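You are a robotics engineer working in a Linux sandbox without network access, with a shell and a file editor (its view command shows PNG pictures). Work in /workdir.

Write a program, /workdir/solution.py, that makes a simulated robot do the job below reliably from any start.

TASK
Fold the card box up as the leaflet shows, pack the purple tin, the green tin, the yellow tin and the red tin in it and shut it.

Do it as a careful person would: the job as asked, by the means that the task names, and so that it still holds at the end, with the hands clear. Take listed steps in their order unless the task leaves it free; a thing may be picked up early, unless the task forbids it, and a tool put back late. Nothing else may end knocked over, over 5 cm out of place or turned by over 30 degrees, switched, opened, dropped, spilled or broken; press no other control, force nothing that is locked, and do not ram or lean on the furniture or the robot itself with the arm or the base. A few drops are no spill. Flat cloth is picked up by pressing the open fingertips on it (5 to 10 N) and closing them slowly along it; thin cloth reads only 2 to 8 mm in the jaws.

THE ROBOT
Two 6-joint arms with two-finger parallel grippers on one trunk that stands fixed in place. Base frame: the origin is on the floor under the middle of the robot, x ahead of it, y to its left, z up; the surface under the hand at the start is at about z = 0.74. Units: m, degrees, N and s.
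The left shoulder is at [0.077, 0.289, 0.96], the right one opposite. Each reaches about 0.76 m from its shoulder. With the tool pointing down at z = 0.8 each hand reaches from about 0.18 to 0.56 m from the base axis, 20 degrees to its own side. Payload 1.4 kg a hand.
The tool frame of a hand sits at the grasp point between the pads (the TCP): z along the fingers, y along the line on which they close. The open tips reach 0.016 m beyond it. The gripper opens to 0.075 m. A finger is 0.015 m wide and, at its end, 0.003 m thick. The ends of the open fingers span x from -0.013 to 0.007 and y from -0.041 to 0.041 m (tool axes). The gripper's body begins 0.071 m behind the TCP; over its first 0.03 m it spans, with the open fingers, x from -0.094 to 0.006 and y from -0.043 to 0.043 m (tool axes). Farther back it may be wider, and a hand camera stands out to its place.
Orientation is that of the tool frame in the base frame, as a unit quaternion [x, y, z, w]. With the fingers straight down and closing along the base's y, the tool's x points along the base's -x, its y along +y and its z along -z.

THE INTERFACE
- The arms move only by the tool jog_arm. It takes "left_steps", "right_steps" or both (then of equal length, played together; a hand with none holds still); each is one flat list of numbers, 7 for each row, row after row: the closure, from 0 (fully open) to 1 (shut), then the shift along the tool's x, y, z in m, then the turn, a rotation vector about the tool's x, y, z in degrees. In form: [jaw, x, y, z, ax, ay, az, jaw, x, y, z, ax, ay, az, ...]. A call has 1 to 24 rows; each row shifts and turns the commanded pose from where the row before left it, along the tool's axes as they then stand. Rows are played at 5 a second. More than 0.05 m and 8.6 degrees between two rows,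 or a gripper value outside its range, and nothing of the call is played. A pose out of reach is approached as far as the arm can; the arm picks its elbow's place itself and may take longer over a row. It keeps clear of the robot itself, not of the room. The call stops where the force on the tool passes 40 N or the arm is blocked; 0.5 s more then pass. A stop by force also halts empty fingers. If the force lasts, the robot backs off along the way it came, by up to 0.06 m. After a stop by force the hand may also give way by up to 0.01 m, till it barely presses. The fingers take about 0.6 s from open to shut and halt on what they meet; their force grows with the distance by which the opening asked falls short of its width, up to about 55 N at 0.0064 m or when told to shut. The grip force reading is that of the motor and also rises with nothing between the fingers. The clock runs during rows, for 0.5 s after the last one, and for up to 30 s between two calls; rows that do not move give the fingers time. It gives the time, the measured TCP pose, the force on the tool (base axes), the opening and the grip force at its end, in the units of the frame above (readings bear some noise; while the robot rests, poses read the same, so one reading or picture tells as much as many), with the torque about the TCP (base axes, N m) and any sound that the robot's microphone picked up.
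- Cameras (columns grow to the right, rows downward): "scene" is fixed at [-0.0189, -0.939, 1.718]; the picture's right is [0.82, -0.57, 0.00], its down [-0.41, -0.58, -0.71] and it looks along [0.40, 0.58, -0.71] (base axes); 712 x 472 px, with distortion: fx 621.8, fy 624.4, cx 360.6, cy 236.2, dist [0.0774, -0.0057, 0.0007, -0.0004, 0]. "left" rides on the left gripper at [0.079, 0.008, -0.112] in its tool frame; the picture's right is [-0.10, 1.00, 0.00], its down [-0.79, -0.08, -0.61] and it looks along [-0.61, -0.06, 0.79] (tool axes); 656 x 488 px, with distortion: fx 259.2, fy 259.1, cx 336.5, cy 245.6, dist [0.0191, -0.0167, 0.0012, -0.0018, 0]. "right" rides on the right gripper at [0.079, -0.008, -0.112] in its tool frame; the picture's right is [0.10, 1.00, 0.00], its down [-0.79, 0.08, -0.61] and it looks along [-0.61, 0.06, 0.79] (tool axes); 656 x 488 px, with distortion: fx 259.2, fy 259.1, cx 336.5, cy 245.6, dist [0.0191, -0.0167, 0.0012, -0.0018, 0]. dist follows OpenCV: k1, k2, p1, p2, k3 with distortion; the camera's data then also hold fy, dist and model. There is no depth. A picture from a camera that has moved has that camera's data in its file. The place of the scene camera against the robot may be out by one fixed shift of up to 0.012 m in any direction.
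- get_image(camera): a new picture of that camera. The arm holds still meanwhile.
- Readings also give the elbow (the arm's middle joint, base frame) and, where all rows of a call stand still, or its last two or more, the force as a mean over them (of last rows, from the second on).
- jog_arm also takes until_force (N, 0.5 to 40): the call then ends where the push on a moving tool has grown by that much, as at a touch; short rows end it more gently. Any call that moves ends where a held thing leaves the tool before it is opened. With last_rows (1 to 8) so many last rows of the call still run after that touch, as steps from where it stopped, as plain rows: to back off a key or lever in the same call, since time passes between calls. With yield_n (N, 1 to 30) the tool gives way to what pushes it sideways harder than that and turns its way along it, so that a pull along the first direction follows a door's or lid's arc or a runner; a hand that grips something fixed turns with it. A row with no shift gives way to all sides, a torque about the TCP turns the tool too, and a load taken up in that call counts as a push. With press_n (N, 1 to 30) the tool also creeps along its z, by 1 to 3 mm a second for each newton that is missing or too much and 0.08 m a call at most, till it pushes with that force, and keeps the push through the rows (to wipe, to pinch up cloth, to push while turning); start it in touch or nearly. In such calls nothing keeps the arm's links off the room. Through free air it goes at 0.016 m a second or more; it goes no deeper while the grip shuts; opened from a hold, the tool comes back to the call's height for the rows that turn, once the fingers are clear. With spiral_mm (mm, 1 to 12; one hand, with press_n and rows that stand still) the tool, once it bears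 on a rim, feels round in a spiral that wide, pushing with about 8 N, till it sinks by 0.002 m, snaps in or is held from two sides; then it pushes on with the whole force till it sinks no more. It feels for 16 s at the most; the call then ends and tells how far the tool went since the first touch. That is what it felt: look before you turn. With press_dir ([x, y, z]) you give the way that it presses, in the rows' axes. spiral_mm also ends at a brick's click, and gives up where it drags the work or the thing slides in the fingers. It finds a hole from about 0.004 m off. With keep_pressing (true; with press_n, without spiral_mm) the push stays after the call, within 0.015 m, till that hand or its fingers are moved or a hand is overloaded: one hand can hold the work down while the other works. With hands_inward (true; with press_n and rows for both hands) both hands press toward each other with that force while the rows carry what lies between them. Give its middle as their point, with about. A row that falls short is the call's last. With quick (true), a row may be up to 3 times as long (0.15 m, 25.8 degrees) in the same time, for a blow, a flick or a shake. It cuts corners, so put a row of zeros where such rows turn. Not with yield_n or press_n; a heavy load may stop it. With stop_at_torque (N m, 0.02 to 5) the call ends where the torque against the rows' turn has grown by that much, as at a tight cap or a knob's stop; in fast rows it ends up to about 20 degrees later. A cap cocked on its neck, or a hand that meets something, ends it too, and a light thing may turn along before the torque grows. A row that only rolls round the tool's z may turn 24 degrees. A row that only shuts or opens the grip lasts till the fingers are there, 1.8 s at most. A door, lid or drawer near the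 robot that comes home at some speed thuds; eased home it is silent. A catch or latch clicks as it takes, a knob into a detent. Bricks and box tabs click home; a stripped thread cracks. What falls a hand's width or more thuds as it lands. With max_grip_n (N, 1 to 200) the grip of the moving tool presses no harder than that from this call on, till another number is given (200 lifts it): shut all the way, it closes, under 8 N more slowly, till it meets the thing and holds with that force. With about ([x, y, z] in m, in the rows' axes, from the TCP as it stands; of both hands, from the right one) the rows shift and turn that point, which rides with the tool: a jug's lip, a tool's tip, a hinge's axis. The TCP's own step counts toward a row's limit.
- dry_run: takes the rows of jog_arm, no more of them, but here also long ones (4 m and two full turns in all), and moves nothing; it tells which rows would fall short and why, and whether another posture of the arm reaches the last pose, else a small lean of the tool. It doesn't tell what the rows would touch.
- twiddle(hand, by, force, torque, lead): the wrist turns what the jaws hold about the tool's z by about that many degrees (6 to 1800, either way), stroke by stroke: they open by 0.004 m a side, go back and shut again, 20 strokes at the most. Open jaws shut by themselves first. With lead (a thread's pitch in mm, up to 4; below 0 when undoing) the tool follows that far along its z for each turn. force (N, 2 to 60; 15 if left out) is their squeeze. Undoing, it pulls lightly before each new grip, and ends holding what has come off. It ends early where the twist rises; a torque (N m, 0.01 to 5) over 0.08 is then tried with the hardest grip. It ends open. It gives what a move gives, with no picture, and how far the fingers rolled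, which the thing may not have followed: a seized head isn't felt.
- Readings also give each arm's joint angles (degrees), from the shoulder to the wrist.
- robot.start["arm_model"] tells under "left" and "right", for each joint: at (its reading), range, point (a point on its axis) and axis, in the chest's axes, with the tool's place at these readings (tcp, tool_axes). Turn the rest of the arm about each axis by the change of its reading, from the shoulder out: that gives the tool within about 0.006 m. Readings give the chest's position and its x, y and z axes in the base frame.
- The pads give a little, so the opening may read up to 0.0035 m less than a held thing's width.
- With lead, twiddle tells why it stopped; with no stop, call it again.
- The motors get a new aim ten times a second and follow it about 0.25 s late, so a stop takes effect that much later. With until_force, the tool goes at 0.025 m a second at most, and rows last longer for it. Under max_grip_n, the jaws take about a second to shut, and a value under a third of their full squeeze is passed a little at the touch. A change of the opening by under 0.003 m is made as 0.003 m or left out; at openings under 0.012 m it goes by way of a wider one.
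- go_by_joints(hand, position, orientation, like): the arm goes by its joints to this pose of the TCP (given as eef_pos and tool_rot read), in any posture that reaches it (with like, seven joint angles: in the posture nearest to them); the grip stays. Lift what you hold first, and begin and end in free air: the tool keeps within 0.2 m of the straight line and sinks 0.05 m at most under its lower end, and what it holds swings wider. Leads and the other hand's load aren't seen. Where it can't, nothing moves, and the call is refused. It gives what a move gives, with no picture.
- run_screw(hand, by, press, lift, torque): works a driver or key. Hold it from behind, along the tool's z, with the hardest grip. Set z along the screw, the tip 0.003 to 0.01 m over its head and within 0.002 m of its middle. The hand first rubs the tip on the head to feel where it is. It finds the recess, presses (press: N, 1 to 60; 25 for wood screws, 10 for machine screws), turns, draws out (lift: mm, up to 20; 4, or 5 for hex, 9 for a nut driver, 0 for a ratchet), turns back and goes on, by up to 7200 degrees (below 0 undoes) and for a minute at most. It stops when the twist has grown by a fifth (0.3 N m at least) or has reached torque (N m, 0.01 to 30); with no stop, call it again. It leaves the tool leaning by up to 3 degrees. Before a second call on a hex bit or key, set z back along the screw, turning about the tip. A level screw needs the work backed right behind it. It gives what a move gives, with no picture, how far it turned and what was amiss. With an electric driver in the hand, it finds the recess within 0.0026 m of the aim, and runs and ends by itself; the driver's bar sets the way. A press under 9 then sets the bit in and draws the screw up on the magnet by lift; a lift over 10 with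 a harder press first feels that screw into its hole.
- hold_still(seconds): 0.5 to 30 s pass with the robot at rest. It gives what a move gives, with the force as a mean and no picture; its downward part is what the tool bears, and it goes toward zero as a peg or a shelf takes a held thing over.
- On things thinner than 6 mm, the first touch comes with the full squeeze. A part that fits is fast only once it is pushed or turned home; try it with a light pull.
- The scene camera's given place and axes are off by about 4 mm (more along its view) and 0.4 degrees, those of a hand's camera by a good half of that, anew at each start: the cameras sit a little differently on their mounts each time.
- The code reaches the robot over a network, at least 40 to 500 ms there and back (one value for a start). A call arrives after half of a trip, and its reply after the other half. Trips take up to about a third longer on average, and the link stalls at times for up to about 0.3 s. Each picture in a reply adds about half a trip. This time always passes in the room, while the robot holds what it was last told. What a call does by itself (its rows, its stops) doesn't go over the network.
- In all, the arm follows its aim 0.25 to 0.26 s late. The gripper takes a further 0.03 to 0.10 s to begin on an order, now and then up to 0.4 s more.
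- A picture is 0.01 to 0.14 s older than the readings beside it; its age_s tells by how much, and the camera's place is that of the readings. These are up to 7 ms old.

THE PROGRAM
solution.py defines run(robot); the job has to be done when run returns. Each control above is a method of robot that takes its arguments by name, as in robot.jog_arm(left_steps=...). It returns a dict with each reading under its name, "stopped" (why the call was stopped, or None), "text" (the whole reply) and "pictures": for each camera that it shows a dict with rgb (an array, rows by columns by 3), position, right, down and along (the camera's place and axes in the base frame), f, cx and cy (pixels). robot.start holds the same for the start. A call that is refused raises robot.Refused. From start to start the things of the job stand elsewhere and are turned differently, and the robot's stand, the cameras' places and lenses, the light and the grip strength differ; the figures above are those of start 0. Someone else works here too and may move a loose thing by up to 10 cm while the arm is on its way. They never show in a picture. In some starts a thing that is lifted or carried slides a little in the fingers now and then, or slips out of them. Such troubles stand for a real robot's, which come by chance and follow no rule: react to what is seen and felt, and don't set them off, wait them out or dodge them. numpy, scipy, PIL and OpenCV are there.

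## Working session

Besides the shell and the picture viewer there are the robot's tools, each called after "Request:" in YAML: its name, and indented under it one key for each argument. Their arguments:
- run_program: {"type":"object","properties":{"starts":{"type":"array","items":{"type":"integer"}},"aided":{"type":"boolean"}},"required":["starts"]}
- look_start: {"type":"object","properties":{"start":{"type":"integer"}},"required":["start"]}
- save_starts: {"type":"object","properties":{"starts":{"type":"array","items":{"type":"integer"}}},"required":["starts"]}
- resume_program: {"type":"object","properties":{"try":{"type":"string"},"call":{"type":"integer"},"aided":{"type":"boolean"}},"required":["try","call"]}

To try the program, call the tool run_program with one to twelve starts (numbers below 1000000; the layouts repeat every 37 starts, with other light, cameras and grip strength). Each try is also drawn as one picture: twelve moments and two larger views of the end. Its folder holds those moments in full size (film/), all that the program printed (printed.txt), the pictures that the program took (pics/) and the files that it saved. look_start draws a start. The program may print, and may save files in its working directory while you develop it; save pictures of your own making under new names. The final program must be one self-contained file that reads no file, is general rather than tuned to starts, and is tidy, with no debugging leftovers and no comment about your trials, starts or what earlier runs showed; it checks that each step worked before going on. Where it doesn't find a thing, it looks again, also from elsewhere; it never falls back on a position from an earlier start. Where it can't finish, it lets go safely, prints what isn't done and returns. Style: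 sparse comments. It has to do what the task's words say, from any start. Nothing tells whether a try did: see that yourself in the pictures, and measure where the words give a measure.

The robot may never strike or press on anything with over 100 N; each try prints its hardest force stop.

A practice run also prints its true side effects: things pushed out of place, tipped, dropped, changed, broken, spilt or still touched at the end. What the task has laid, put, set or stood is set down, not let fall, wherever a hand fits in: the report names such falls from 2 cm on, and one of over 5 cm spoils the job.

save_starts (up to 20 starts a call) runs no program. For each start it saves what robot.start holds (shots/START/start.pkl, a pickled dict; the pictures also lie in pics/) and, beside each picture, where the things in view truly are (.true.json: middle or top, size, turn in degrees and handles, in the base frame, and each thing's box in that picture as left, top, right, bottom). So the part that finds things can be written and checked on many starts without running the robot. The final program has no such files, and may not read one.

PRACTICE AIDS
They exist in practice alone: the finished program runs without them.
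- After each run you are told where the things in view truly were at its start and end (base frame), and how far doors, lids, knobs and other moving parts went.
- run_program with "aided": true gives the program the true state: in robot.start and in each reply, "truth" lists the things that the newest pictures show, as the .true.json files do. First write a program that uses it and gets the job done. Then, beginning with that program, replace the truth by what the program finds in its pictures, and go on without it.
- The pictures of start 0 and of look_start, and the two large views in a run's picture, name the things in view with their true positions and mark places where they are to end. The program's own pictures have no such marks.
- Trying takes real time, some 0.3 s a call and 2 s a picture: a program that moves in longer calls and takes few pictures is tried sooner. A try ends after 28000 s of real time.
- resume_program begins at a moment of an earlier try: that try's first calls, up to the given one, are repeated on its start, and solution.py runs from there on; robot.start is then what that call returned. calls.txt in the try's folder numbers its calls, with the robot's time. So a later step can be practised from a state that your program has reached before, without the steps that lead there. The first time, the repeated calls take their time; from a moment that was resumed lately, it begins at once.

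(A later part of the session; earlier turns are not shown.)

```bash
cd /workdir && ls && wc -l src/*.py && cat tools/final.sh tools/mk.sh
```

```text
__pycache__
pics
runs
shots
solution.py
src
start0
tmp
tools
   209 src/a_kin.py
    98 src/b_box.py
   256 src/c_see.py
   331 src/d_rig.py
   251 src/e_eyes.py
   516 src/f_acts.py
   216 src/g_job.py
   126 src/x_dev.py
    16 src/y_run.py
  2019 total
#!/bin/bash
cd /workdir; cat src/[a-w]_*.py src/y_run.py | grep -v '#d$' > solution.py; python3 -m py_compile solution.py; wc -l solution.py
#!/bin/bash
cd /workdir; cat src/[a-w]_*.py src/x_dev.py "$@" > solution.py; python3 -m py_compile solution.py
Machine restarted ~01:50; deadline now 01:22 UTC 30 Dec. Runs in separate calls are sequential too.
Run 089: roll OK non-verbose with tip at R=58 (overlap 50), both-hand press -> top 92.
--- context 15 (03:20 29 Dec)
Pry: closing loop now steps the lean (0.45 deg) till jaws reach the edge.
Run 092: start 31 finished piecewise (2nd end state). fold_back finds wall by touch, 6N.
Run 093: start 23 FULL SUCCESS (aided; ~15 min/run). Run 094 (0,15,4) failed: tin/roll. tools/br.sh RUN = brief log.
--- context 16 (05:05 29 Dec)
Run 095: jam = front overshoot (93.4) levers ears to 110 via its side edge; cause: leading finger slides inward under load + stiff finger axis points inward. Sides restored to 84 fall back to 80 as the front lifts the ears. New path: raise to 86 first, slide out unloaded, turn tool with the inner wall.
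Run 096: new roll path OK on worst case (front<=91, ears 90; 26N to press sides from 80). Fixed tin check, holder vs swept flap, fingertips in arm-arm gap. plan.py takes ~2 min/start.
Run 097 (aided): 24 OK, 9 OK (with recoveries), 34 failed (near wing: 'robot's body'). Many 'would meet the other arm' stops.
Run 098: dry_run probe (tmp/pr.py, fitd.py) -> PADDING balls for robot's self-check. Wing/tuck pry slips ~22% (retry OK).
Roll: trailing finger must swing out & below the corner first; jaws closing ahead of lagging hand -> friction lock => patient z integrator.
```

```bash
cd /workdir && cat src/g_job.py src/y_run.py src/x_dev.py
```

```text
SPRING, STARTED = 0.58, 19.0
HANDIEST = shift(395, 30, TABLE) @ rz(-3)
SPOTS = dict(zip(HUES, [(-37, -36), (35, -36), (-37, 27), (35, 27)]))


def unhandy(poses, wanted=HANDIEST):
    off = poses[..., :2, 3] - wanted[:2, 3]
    return norm([off[..., 0] / 200, off[..., 1] / 300, (yaw_of(poses) - yaw_of(wanted)) / 60], axis=0)


def any_angle(name, most=110):
    return {name: np.arange(-40 if name.endswith('ear') else 0, most, 1.5)}


class Job(Hands):
    """The steps in their order; each is looked at afterward and done again where needed."""

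    def until(self, what, done, act, check, tries=4):
        self.doing, self.setbacks = what, 0
        for _ in range(tries):
            if done():
                return
            print('==', what)  #d
            try:
                self.arrange(act)
                self.perform(act)
            except Trouble as trouble:
                print(f'{what}: {trouble}')
                self.setbacks += 1
                self.withdraw()
            check()
            self.checkpoint(what)  #d
        if not done():
            raise Trouble('it did not work out')

    def perform(self, act):
        list(act())
        self.busy.clear()

    def prospect(self, act, box):
        """How well the act could be done if the box lay so."""
        real, (self.box, self.merits) = (self.box, self.merits), (box, [])
        self.quiet = getattr(self, 'quiet', 0) + 1  #d
        try:
            next(act())
            return min(self.merits)
        except Unreachable:
            return -np.inf
        finally:
            self.box, self.merits = real
            self.quiet -= 1  #d

    def free_places(self):
        """Poses to which the box can slide without meeting anything, the handiest first."""
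        x, y, yaw = (a[:, 0] for a in grid(np.arange(300, 480, 10), np.arange(-260, 100, 12), np.arange(-20, 21, 5)))
        poses = shift(x, y, TABLE) @ rz(yaw)
        order = np.argsort(unhandy(poses))
        poses = poses[order[self.on_table(apply(poses[order], np.c_[PANELS['base'].outline, [0] * 4]), -12).all(-1)]]
        rim = rim_points(panel_poses(self.box, self.box.pose))[0][::2]
        solids = [(self.fixtures['leaflet'], 22)] + [(tin_solid(place), 14) for place in self.tins.values() if not self.inside(place)]
        start = apply(self.box.pose, rim)
        for solid, margin in solids:
            need = min(margin, distance(solid, start).min() - 2)
            for share in (1, 0.7, 0.4):
                poses = poses[distance(solid, start + share * (apply(poses, rim) - start)).min(-1) > (margin if share == 1 else need)]
        return poses

    def arrange(self, act):
        """Slides the box if the act would go much better elsewhere."""
        walls = [name for name in SIDES if self.box.angles[name] > 60] + ['front'] * (self.box.angles['front'] > 80)
        here = self.prospect(act, self.box)
        if here > 0.1 - 0.5 * bool(self.setbacks) or not walls:
            return
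        poses, best, slide = self.free_places(), here + 0.3 - unhandy(self.box.pose), None
        for _ in range(14):
            if len(poses) == 0 or best > 0.5 - unhandy(poses[0]):
                break
            pose, poses = poses[0], poses[unhandy(poses, poses[0]) > 0.13]
            value = min(self.prospect(act, Box(pose, self.box.angles)), 0.5) - unhandy(pose)
            if value > best:
                slides = [partial(self.carry, wall, pose) for wall in walls]
                merits = {option: self.prospect(option, self.box) for option in slides}
                if max(merits.values()) > 0:
                    best, slide = value, max(merits, key=merits.get)
        print('  arrange %.2f -> %.2f' % (here, best), slide and (slide.args[0], slide.args[1][:2, 3], round(yaw_of(slide.args[1]))))  #d
        if slide:
            self.perform(slide)
            self.inspect()

    def flap(self, name, most, wanted):
        sweeps, states = [], any_angle(name)
        if 'side' in name:
            # Hard folding bends a side's ears back.
            side, ears = (a[:, 0] for a in grid(states[name], [0, -7, -14, -22, -30]))
            states = {panel: (side if panel == name else ears)[(side > 65) | (ears == 0)] for panel in family(name)}

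        def act():
            if self.box.angles[name] < 8:
                yield from self.pry(name)
                self.box.angles[name] = STARTED
            else:
                yield from self.sweep(name, most)
                self.box.angles[name] = SPRING * (most - 10)
                sweeps.append(most)

        self.until('fold the ' + name, lambda: self.box.angles[name] >= wanted - 4 * len(sweeps), act, lambda: self.inspect(states), 7)

    def sides(self):
        """The easier one comes first, since the box can be slid by it."""
        def ease(name):
            return self.box.angles[name] + self.prospect(partial(self.sweep, name, 148), self.box.but({name: STARTED}))

        for name in sorted(SIDES, key=ease, reverse=True):
            self.flap(name, 148, 83)

    def ear(self, name):
        mosts = [157, 160, 162, 162, 162]

        def act():
            yield from self.fold_ear(name, mosts[0])
            self.box.angles[name] = 88
            del mosts[0]

        self.until('fold the ' + name, lambda: self.box.angles[name] >= 76, act, lambda: self.inspect(any_angle(name, 125)))

    def front(self):
        front, curl = (a[:, 0] for a in grid(np.r_[0, 9:70:3], np.arange(28, 130, 4)))
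        front, curl = front[curl < 70 + front], curl[curl < 70 + front]
        states = {name: np.r_[row, LATCHED[name]] for name, row in zip(ROLL, (front, 0.2 * curl, 0.8 * curl))}

        def act():
            # The ears could not be pressed down while a side leans outward.
            for side in SIDES:
                if self.box.angles[side] < 77:
                    yield from self.carry(side, self.box.pose)
                    self.box.angles[side] = 83
            yield from self.roll_front()

        self.until('fold the front wall', lambda: self.box.angles['front'] > 80, act, lambda: self.inspect(states), 5)
        self.box.angles.update(LATCHED)

    def back(self):
        def act():
            yield from self.fold_back()
            self.box.angles['back'] = 29

        self.until('fold the back wall', lambda: self.box.angles['back'] > 17, act, lambda: self.inspect(any_angle('back', 70)))

    def flat(self):
        def act():
            yield from self.press_flat()
            self.box.angles['back'] = 3

        self.until('lay the lid flat', lambda: self.box.angles['back'] < 10, act, lambda: self.inspect(any_angle('back', 70)))

    def room_for(self, colour, places, solids=()):
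        others = [tin_solid(place) for other, place in self.tins.items() if other != colour]
        return np.min([distance(solid, places + [0, 0, 10]) for solid in others + list(solids)], 0) - TIN_RADIUS

    def pack(self, colour):
        x, y = (a[:, 0] for a in grid(np.arange(-49, 50, 4), np.arange(-48, 41, 3)))
        places = apply(self.box.pose, np.c_[x, y, 0 * x + CARD])
        cost = np.hypot(x - SPOTS[colour][0], y - SPOTS[colour][1]) / 40 + np.clip(5 - self.room_for(colour, places), 0, None) / 5
        best = np.argsort(cost)[:1]
        return self.bring(colour, places[best], cost[best] / 10)

    def fetch(self, colour):
        """Stands a tin that is hard to reach on a handier part of the table."""
        x, y = (a[:, 0] for a in grid(np.arange(self.top[0, 0] + 45, self.top[1, 0] - 40, 35), self.top[1, 1] - np.arange(45, 250, 35)))
        places = np.c_[x, y, 0 * x + TABLE]
        room = self.room_for(colour, places, [self.fixtures['leaflet'], *self.box.solids().values()])
        cost = np.maximum(abs(norm((places - shoulder('left')[:3, 3])[:, :2], axis=1) - 390) - 90, 0) / 200 + np.clip(50 - room, 0, None) / 100
        cost += 20 * ((room < 15) | (norm(places - self.box.pose[:3, 3], axis=1) < 120) | (norm(places - self.tins[colour], axis=1) < 70))
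        best = np.argsort(cost)[:6]
        return self.bring(colour, places[best], cost[best])

    def tin(self, colour):
        pack, first = partial(self.pack, colour), self.tins[colour]

        def check():
            if colour not in self.tins:
                self.find_tin(colour, likely=[first, *apply(self.box.pose, [(0, 0, 0), (*SPOTS[colour], 0)])])

        def fetched():
            return norm(self.tins[colour] - first) > 60 or max(self.prospect(pack, box) for box in (self.box, Box(HANDIEST, self.box.angles))) > -0.3

        def done():
            """A tin that has come down out of place may stay there if it is in no other's way."""
            place = self.tins.get(colour)
            if place is None or not self.inside(place):
                return False
            later = [SPOTS[other] for other in HUES if not self.inside(self.tins[other])]
            return self.setbacks > 2 or all(norm(apply(inv(self.box.pose), place)[:2] - spot) > 48 for spot in later)

        with suppress(Trouble):
            self.until(f'fetch the {colour} tin', fetched, partial(self.fetch, colour), check, 2)
        self.until(f'pack the {colour} tin', done, pack, check, 5)

    def lid(self):
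        back, lid = (a[:, 0] for a in grid(np.arange(8, 90, 4), np.arange(0, 96, 4.5)))
        states = dict(back=back, lid=lid, tuck=np.where(back + lid > 168, 87.0, 60))

        def act():
            yield from self.shut()
            self.box.angles.update(back=88, lid=94, tuck=85)

        self.until('shut the lid', lambda: self.box.angles['back'] + self.box.angles['lid'] > 174, act, lambda: self.inspect(states))

    def steps(self):
        ends = ('near ', 'far ')
        return ([self.sides, partial(self.flap, 'inner', 106, 32)] + [partial(self.ear, end + 'front ear') for end in ends]
                + [self.front] + [partial(self.ear, end + 'back ear') for end in ends] + [self.back, self.flat]
                + [partial(self.flap, end + 'wing', 174, 84) for end in ends] + [partial(self.flap, 'tuck', 114, 52), self.back]
                + [partial(self.tin, colour) for colour in HUES] + [self.lid])


def run(robot):
    job = Job(robot)
    try:
        for step in [job.find_blank, job.survey, job.look_around] + job.steps():
            step()
        print('The box is folded, packed and shut.')
    except (Trouble, robot.Refused) as trouble:
        print(f'Not done: {job.doing}, nor what comes after it ({trouble}).')
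        if job.box is None:
            return
        job.withdraw()
    for hand in HANDS:
        with suppress(Trouble, robot.Refused):
            job.park(hand)


import pickle, os, time, builtins
def print(*a, **k):
    if os.path.basename(os.getcwd()) in ('workdir', 'tools'): return builtins.print(*a, **k)
    with open('log.txt', 'a') as f: builtins.print(*a, **k, file=f)
    if a and not str(a[0]).startswith((' ', '==', 'gauge', 'box')): builtins.print(*[str(x)[:150] for x in a], **k)
NAMES = {'card box ' + k: v for k, v in {'front wall': 'front', 'wall top': 'top', 'inner wall': 'inner', 'back wall': 'back', 'lid': 'lid', 'tuck flap': 'tuck'}.items()}
for _a, _b in (('right', 'near'), ('left', 'far')):
    for _c, _d in (('side', 'side'), ('front ear', 'front ear'), ('back ear', 'back ear'), ('lid wing', 'wing')):
        NAMES[f'card box {_a} {_c}'] = f'{_b} {_d}'
def _short(k): return ''.join(w[0] for w in k.split()) if ' ' in k else k
def _note(g, reply):
    if not hasattr(g, 'ta'): g.ta = {}; g.tbox = None; g.ttins = {}; g.shown = {}; g.ttilt = 0
    truth = reply.get('truth') or []; g.fresh = set()
    for t in truth:
        n = t['name']
        if 'now' in t:
            k = NAMES.get(n, 'tuck' if 'flap' in n else n); g.ta[k] = t['now']; g.fresh.add(k)
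        elif n.endswith(' tin'): g.ttins[n[:-4]] = np.array(t['centre']) * 1000 - [0, 0, 10]
        elif n == 'card box':
            c = np.array(t['centre']) * 1000; yaw = (t['yaw']) % 360 - 180; num = den = 0
            for u in truth:
                k = NAMES.get(u['name'])
                if k in PANELS and PANELS[k].parent == 'base' and 'pivot' in u:
                    m = PANELS[k].hinge; d = np.array(u['pivot'][:2]) * 1000 - c[:2]
                    num += m[0] * d[1] - m[1] * d[0]; den += m[0] * d[0] + m[1] * d[1]
            if den > 10000 and t['tilt'] < 3: yaw = (atan(num, den) + yaw) / 2
            g.tbox = shift(c[0], c[1], TABLE) @ rz(yaw); g.ttilt = t['tilt']; g.fresh.add('box')
_call = Rig.call
def _call2(g, name, **a):
    g.calls = getattr(g, 'calls', 0) + 1; r = _call(g, name, **a)
    if name == 'get_image': _note(g, r)
    return r
Rig.call = _call2
def _where(g, B):
    if g.tbox is None: return ''
    D = inv(B) @ getattr(g, 'gauge', np.eye(4)) @ g.tbox
    return 'd(%.0f %.0f %.1f)%s ' % (D[0, 3], D[1, 3], yaw_of(D), ('' if 'box' in g.fresh else '~') + (' t%s' % g.ttilt if g.ttilt else ''))
def _state(g, cam):
    if not getattr(g, 'aided', False): return ''
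    g.call('get_image', camera=cam)
    return _where(g, g.box.pose) + ' '.join('%s=%.0f' % (_short(k), v) for k, v in g.ta.items() if k in g.fresh and abs(v - g.box.angles.get(k, 0)) > 2.5)
Rig.state = _state
def _tips(g):
    return ' '.join('%s%s F%s' % (h[0], apply(inv(g.box.pose) @ a.pose, TIP).round(), (g.box.pose[:3, :3].T @ a.force).round()) for h, a in g.arms.items())
Rig.tips = _tips
def _planned(g, what, score, cost, text):
    if not getattr(g, 'quiet', 0): print('  plan', what, '%.2f cost %.2f' % (score, cost), text)
Rig.planned = _planned
def _stopped(g, hand, steps, rows, first, reply):
    m = re.search(r'row (\d+)', reply['stopped'] or [l for l in reply['text'].split('\n') if 'out of reach' in l][0]); arm = g.arms[hand]
    s = steps[rows[min(first + int(m[1]), len(rows)) - 1][0]] if m else steps[-1]; q = arm.loaded(arm.solve(s.pose)[0], s.force, s.point)
    import traceback
    print('  at call', g.calls, [f.name + str(f.lineno) for f in traceback.extract_stack()[-6:-2]], 'q', q.round(), 'now', arm.q.round(), 'trunk %.2f' % off_trunk(hand, q, arm.width), 'F', arm.force.round(), 'w %.0f' % arm.width)
Rig.stopped = _stopped
def _trace(g, hand, k, step, lag):
    if getattr(g, 'verbose', 0) == 3:
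        a = g.arms[hand]; u, v, z = apply(inv(g.ground('front')) @ a.pose, step.point); u -= 3
        if k in g.shots: g.call('get_image', camera=OTHER[hand])
        return print('   ', k, 'R %.1f polar %.0f' % (np.hypot(u, z - 1.5), atan(z - 1.5, u)), 'lag', (g.box.pose[:3, :3].T @ lag).round(), (g.box.pose[:3, :3].T @ a.force).round(), *['%s=%.0f' % (_short(n), g.ta[n]) for n in g.watch if n in g.fresh and k in g.shots])
    if getattr(g, 'verbose', 0):
        g.call('get_image', camera=OTHER[hand] if g.verbose == 2 else hand)
        return print('   ', k, 'lag', (g.box.pose[:3, :3].T @ lag).round(), (g.box.pose[:3, :3].T @ g.arms[hand].force).round(), 'w%.0f' % g.arms[hand].width, *['%s=%.0f' % (_short(n), g.ta[n]) for n in g.watch if n in g.fresh])
    if norm(lag) > 7 or norm(g.arms[hand].force) > 18: print('   lag', hand, k, (g.box.pose[:3, :3].T @ lag).round(), (g.box.pose[:3, :3].T @ g.arms[hand].force).round())
Rig.trace = _trace
def _record(g, kind, hand, view, fit, scans=None):
    d = dict(kind=kind, hand=hand, lens={k: v for k, v in view.lens.items() if k != 'rgb'}, jpg=cv2.imencode('.png', view.lens['rgb'])[1], pose=view.pose, top=view.top,
             free=np.packbits(np.isfinite(view.free)), box=(g.box.pose, dict(g.box.angles)), scans=scans, ta=dict(g.ta), fresh=set(g.fresh), tbox=g.tbox, gauge=getattr(g, 'gauge', np.eye(4)), ttins=dict(g.ttins), tip=apply(g.arms[hand].pose, TIP))
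    if kind == 'tin':
        d['tin'] = fit; print('  tin', fit[0], '%.2f' % fit[2], (fit[1][:2, 3] - apply(d['gauge'], g.ttins[fit[0]])[:2]).round(1) if fit[0] in g.ttins else '')
    elif fit is None: print('  ' + kind, hand, 'no fit')
    else:
        names = [n for a in scans or () for n in a]; e = view.pose @ inv(fit.camera) @ fit.box.pose @ inv(g.box.pose); tip = d['tip'] - [0, 0, 25]
        ang = ' '.join('%s=%.0f%s' % (_short(k), v, '/%.0f%s' % (g.ta[k], '' if k in g.fresh else '~') if k in g.ta else '') for k, v in fit.box.angles.items() if k in names or abs(v - g.box.angles[k]) > 4 or (k in g.fresh and abs(v - g.ta[k]) > 3))
        print('  ' + kind, '#%d' % g.calls, hand, '%d/%d' % (fit.matched.sum(), fit.seen.sum()), *['%d/%d' % (fit.matched[moved_by(a)].sum(), fit.seen[moved_by(a)].sum()) for a in scans or ()], 'fix', (apply(e, tip) - tip).round(1), _where(g, fit.box.pose) + ang)
    pickle.dump(d, open('see_%04d.pkl' % g.calls, 'wb'))
Rig.record = _record
def _checkpoint(g, name):
    d = {k: v for k, v in g.__dict__.items() if k not in ('robot', 'sightings')}
    d.update(arms={h: a.__dict__ | {'step': tuple(a.step)} for h, a in g.arms.items()}, box=g.box.__dict__, fixtures={k: tuple(v) for k, v in g.fixtures.items()})
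    pickle.dump(d, open('at_%d.pkl' % g.calls, 'wb')); print('  checkpoint', g.calls, 'cpu %.0f' % time.process_time())
Rig.checkpoint = _checkpoint
def restore(robot, run, call, cls=None):
    d = pickle.load(open('/workdir/runs/%s/at_%d.pkl' % (run, call), 'rb')); cls = cls or Job
    g = cls.__new__(cls); g.__dict__.update(d); g.robot = robot; g.sightings = []
    for h in HANDS:
        a = Arm.__new__(Arm); a.__dict__.update(d['arms'][h]); g.arms[h] = a
    g.box = Box(**d['box']); g.fixtures = {k: Solid(*v) for k, v in d['fixtures'].items()} | FIXTURES
    g.setbacks = 0; g.aided = 'truth' in robot.start; g.busy = dict(g.busy) if isinstance(g.busy, dict) else {}
    for a in g.arms.values(): a.step = Step(*getattr(a, 'step', [a.command]))
    return g
def begin(robot):
    g = Job(robot); _note(g, robot.start); g.aided = 'truth' in robot.start; g.next = 0
    g.find_blank(); g.survey(); g.look_around()
    if g.aided:
        g.gauge = g.box.pose @ inv(g.tbox)
        print('gauge', untwist(inv(g.tbox) @ g.box.pose).round(1), {k: (v - apply(g.gauge, g.ttins[k]))[:2].round().tolist() for k, v in g.tins.items() if k in g.ttins})
    print('box', g.box.pose[:2, 3].round(), '%.0f' % yaw_of(g.box.pose), 'top', g.top.round().tolist()); g.checkpoint('cal')
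    return g
def why(g, hand, poses, width, force=None, point=TIP, box=None, touch=(), top=1, rise=0):
    arm = g.arms[hand]; q, slack = arm.solve(poses); pushed = q if force is None else arm.loaded(q, force, point)
    parts = {'j%d' % (j + 1): np.minimum(np.minimum(q, pushed) - LOWEST, HIGHEST - np.maximum(q, pushed))[..., j] / 8 for j in range(6)}
    parts['reach'] = np.minimum(slack, np.minimum(q, pushed)[..., 2] - FORE_BEND - 12) / 10
    c = arm.balls(q, np.broadcast_to(width, slack.shape)); need = np.minimum(0.2 * FROM_TIP, 20)
    for name, solid in (g.fixtures | {n: tin_solid(p) for n, p in g.tins.items()} | (box or g.box).solids()).items():
        gap = np.where(REAL, distance(solid, c) - RADII, np.inf)
        parts[name] = (np.where(ON_FINGER, np.inf, gap / need) if name in touch else np.where(FROM_TIP > 15, gap / need, np.inf) if name == 'table' else gap / (need + 4)).min(-1)
    parts['trunk'] = (distance(BOARD, balls(hand, pushed, np.broadcast_to(width, slack.shape))) - RADII - 7).min(-1) / 12
    tot = np.min([v.min(-1) for v in parts.values()], 0)
    for i in np.argsort(-tot)[:top]:
        print('  why', hand, ' '.join('%s[%d]=%.2f' % (k, v[i].argmin(), v[i].min()) for k, v in sorted(parts.items(), key=lambda kv: kv[1][i].min())[:3]))
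_rate = Rig.rate
def _rate2(g, hand, poses, width, **k):
    s = _rate(g, hand, poses, width, **k)
    if s.max() < getattr(g, 'explain', -9) and len(s) > 4 and not getattr(g, 'quiet', 0): why(g, hand, poses, width, **k)
    return s
Rig.rate = _rate2
def carry_on(g, last=99):
    try:
        for k, step in list(enumerate(g.steps()))[g.next:last]:
            g.next = k; step()
    except Trouble as t:
        print('NOT DONE', g.doing, t); g.withdraw()
    except Exception:
        import traceback; print('CRASH'); [print(l) for l in traceback.format_exc().splitlines()[-9:] if l.strip(' ~^')]
```

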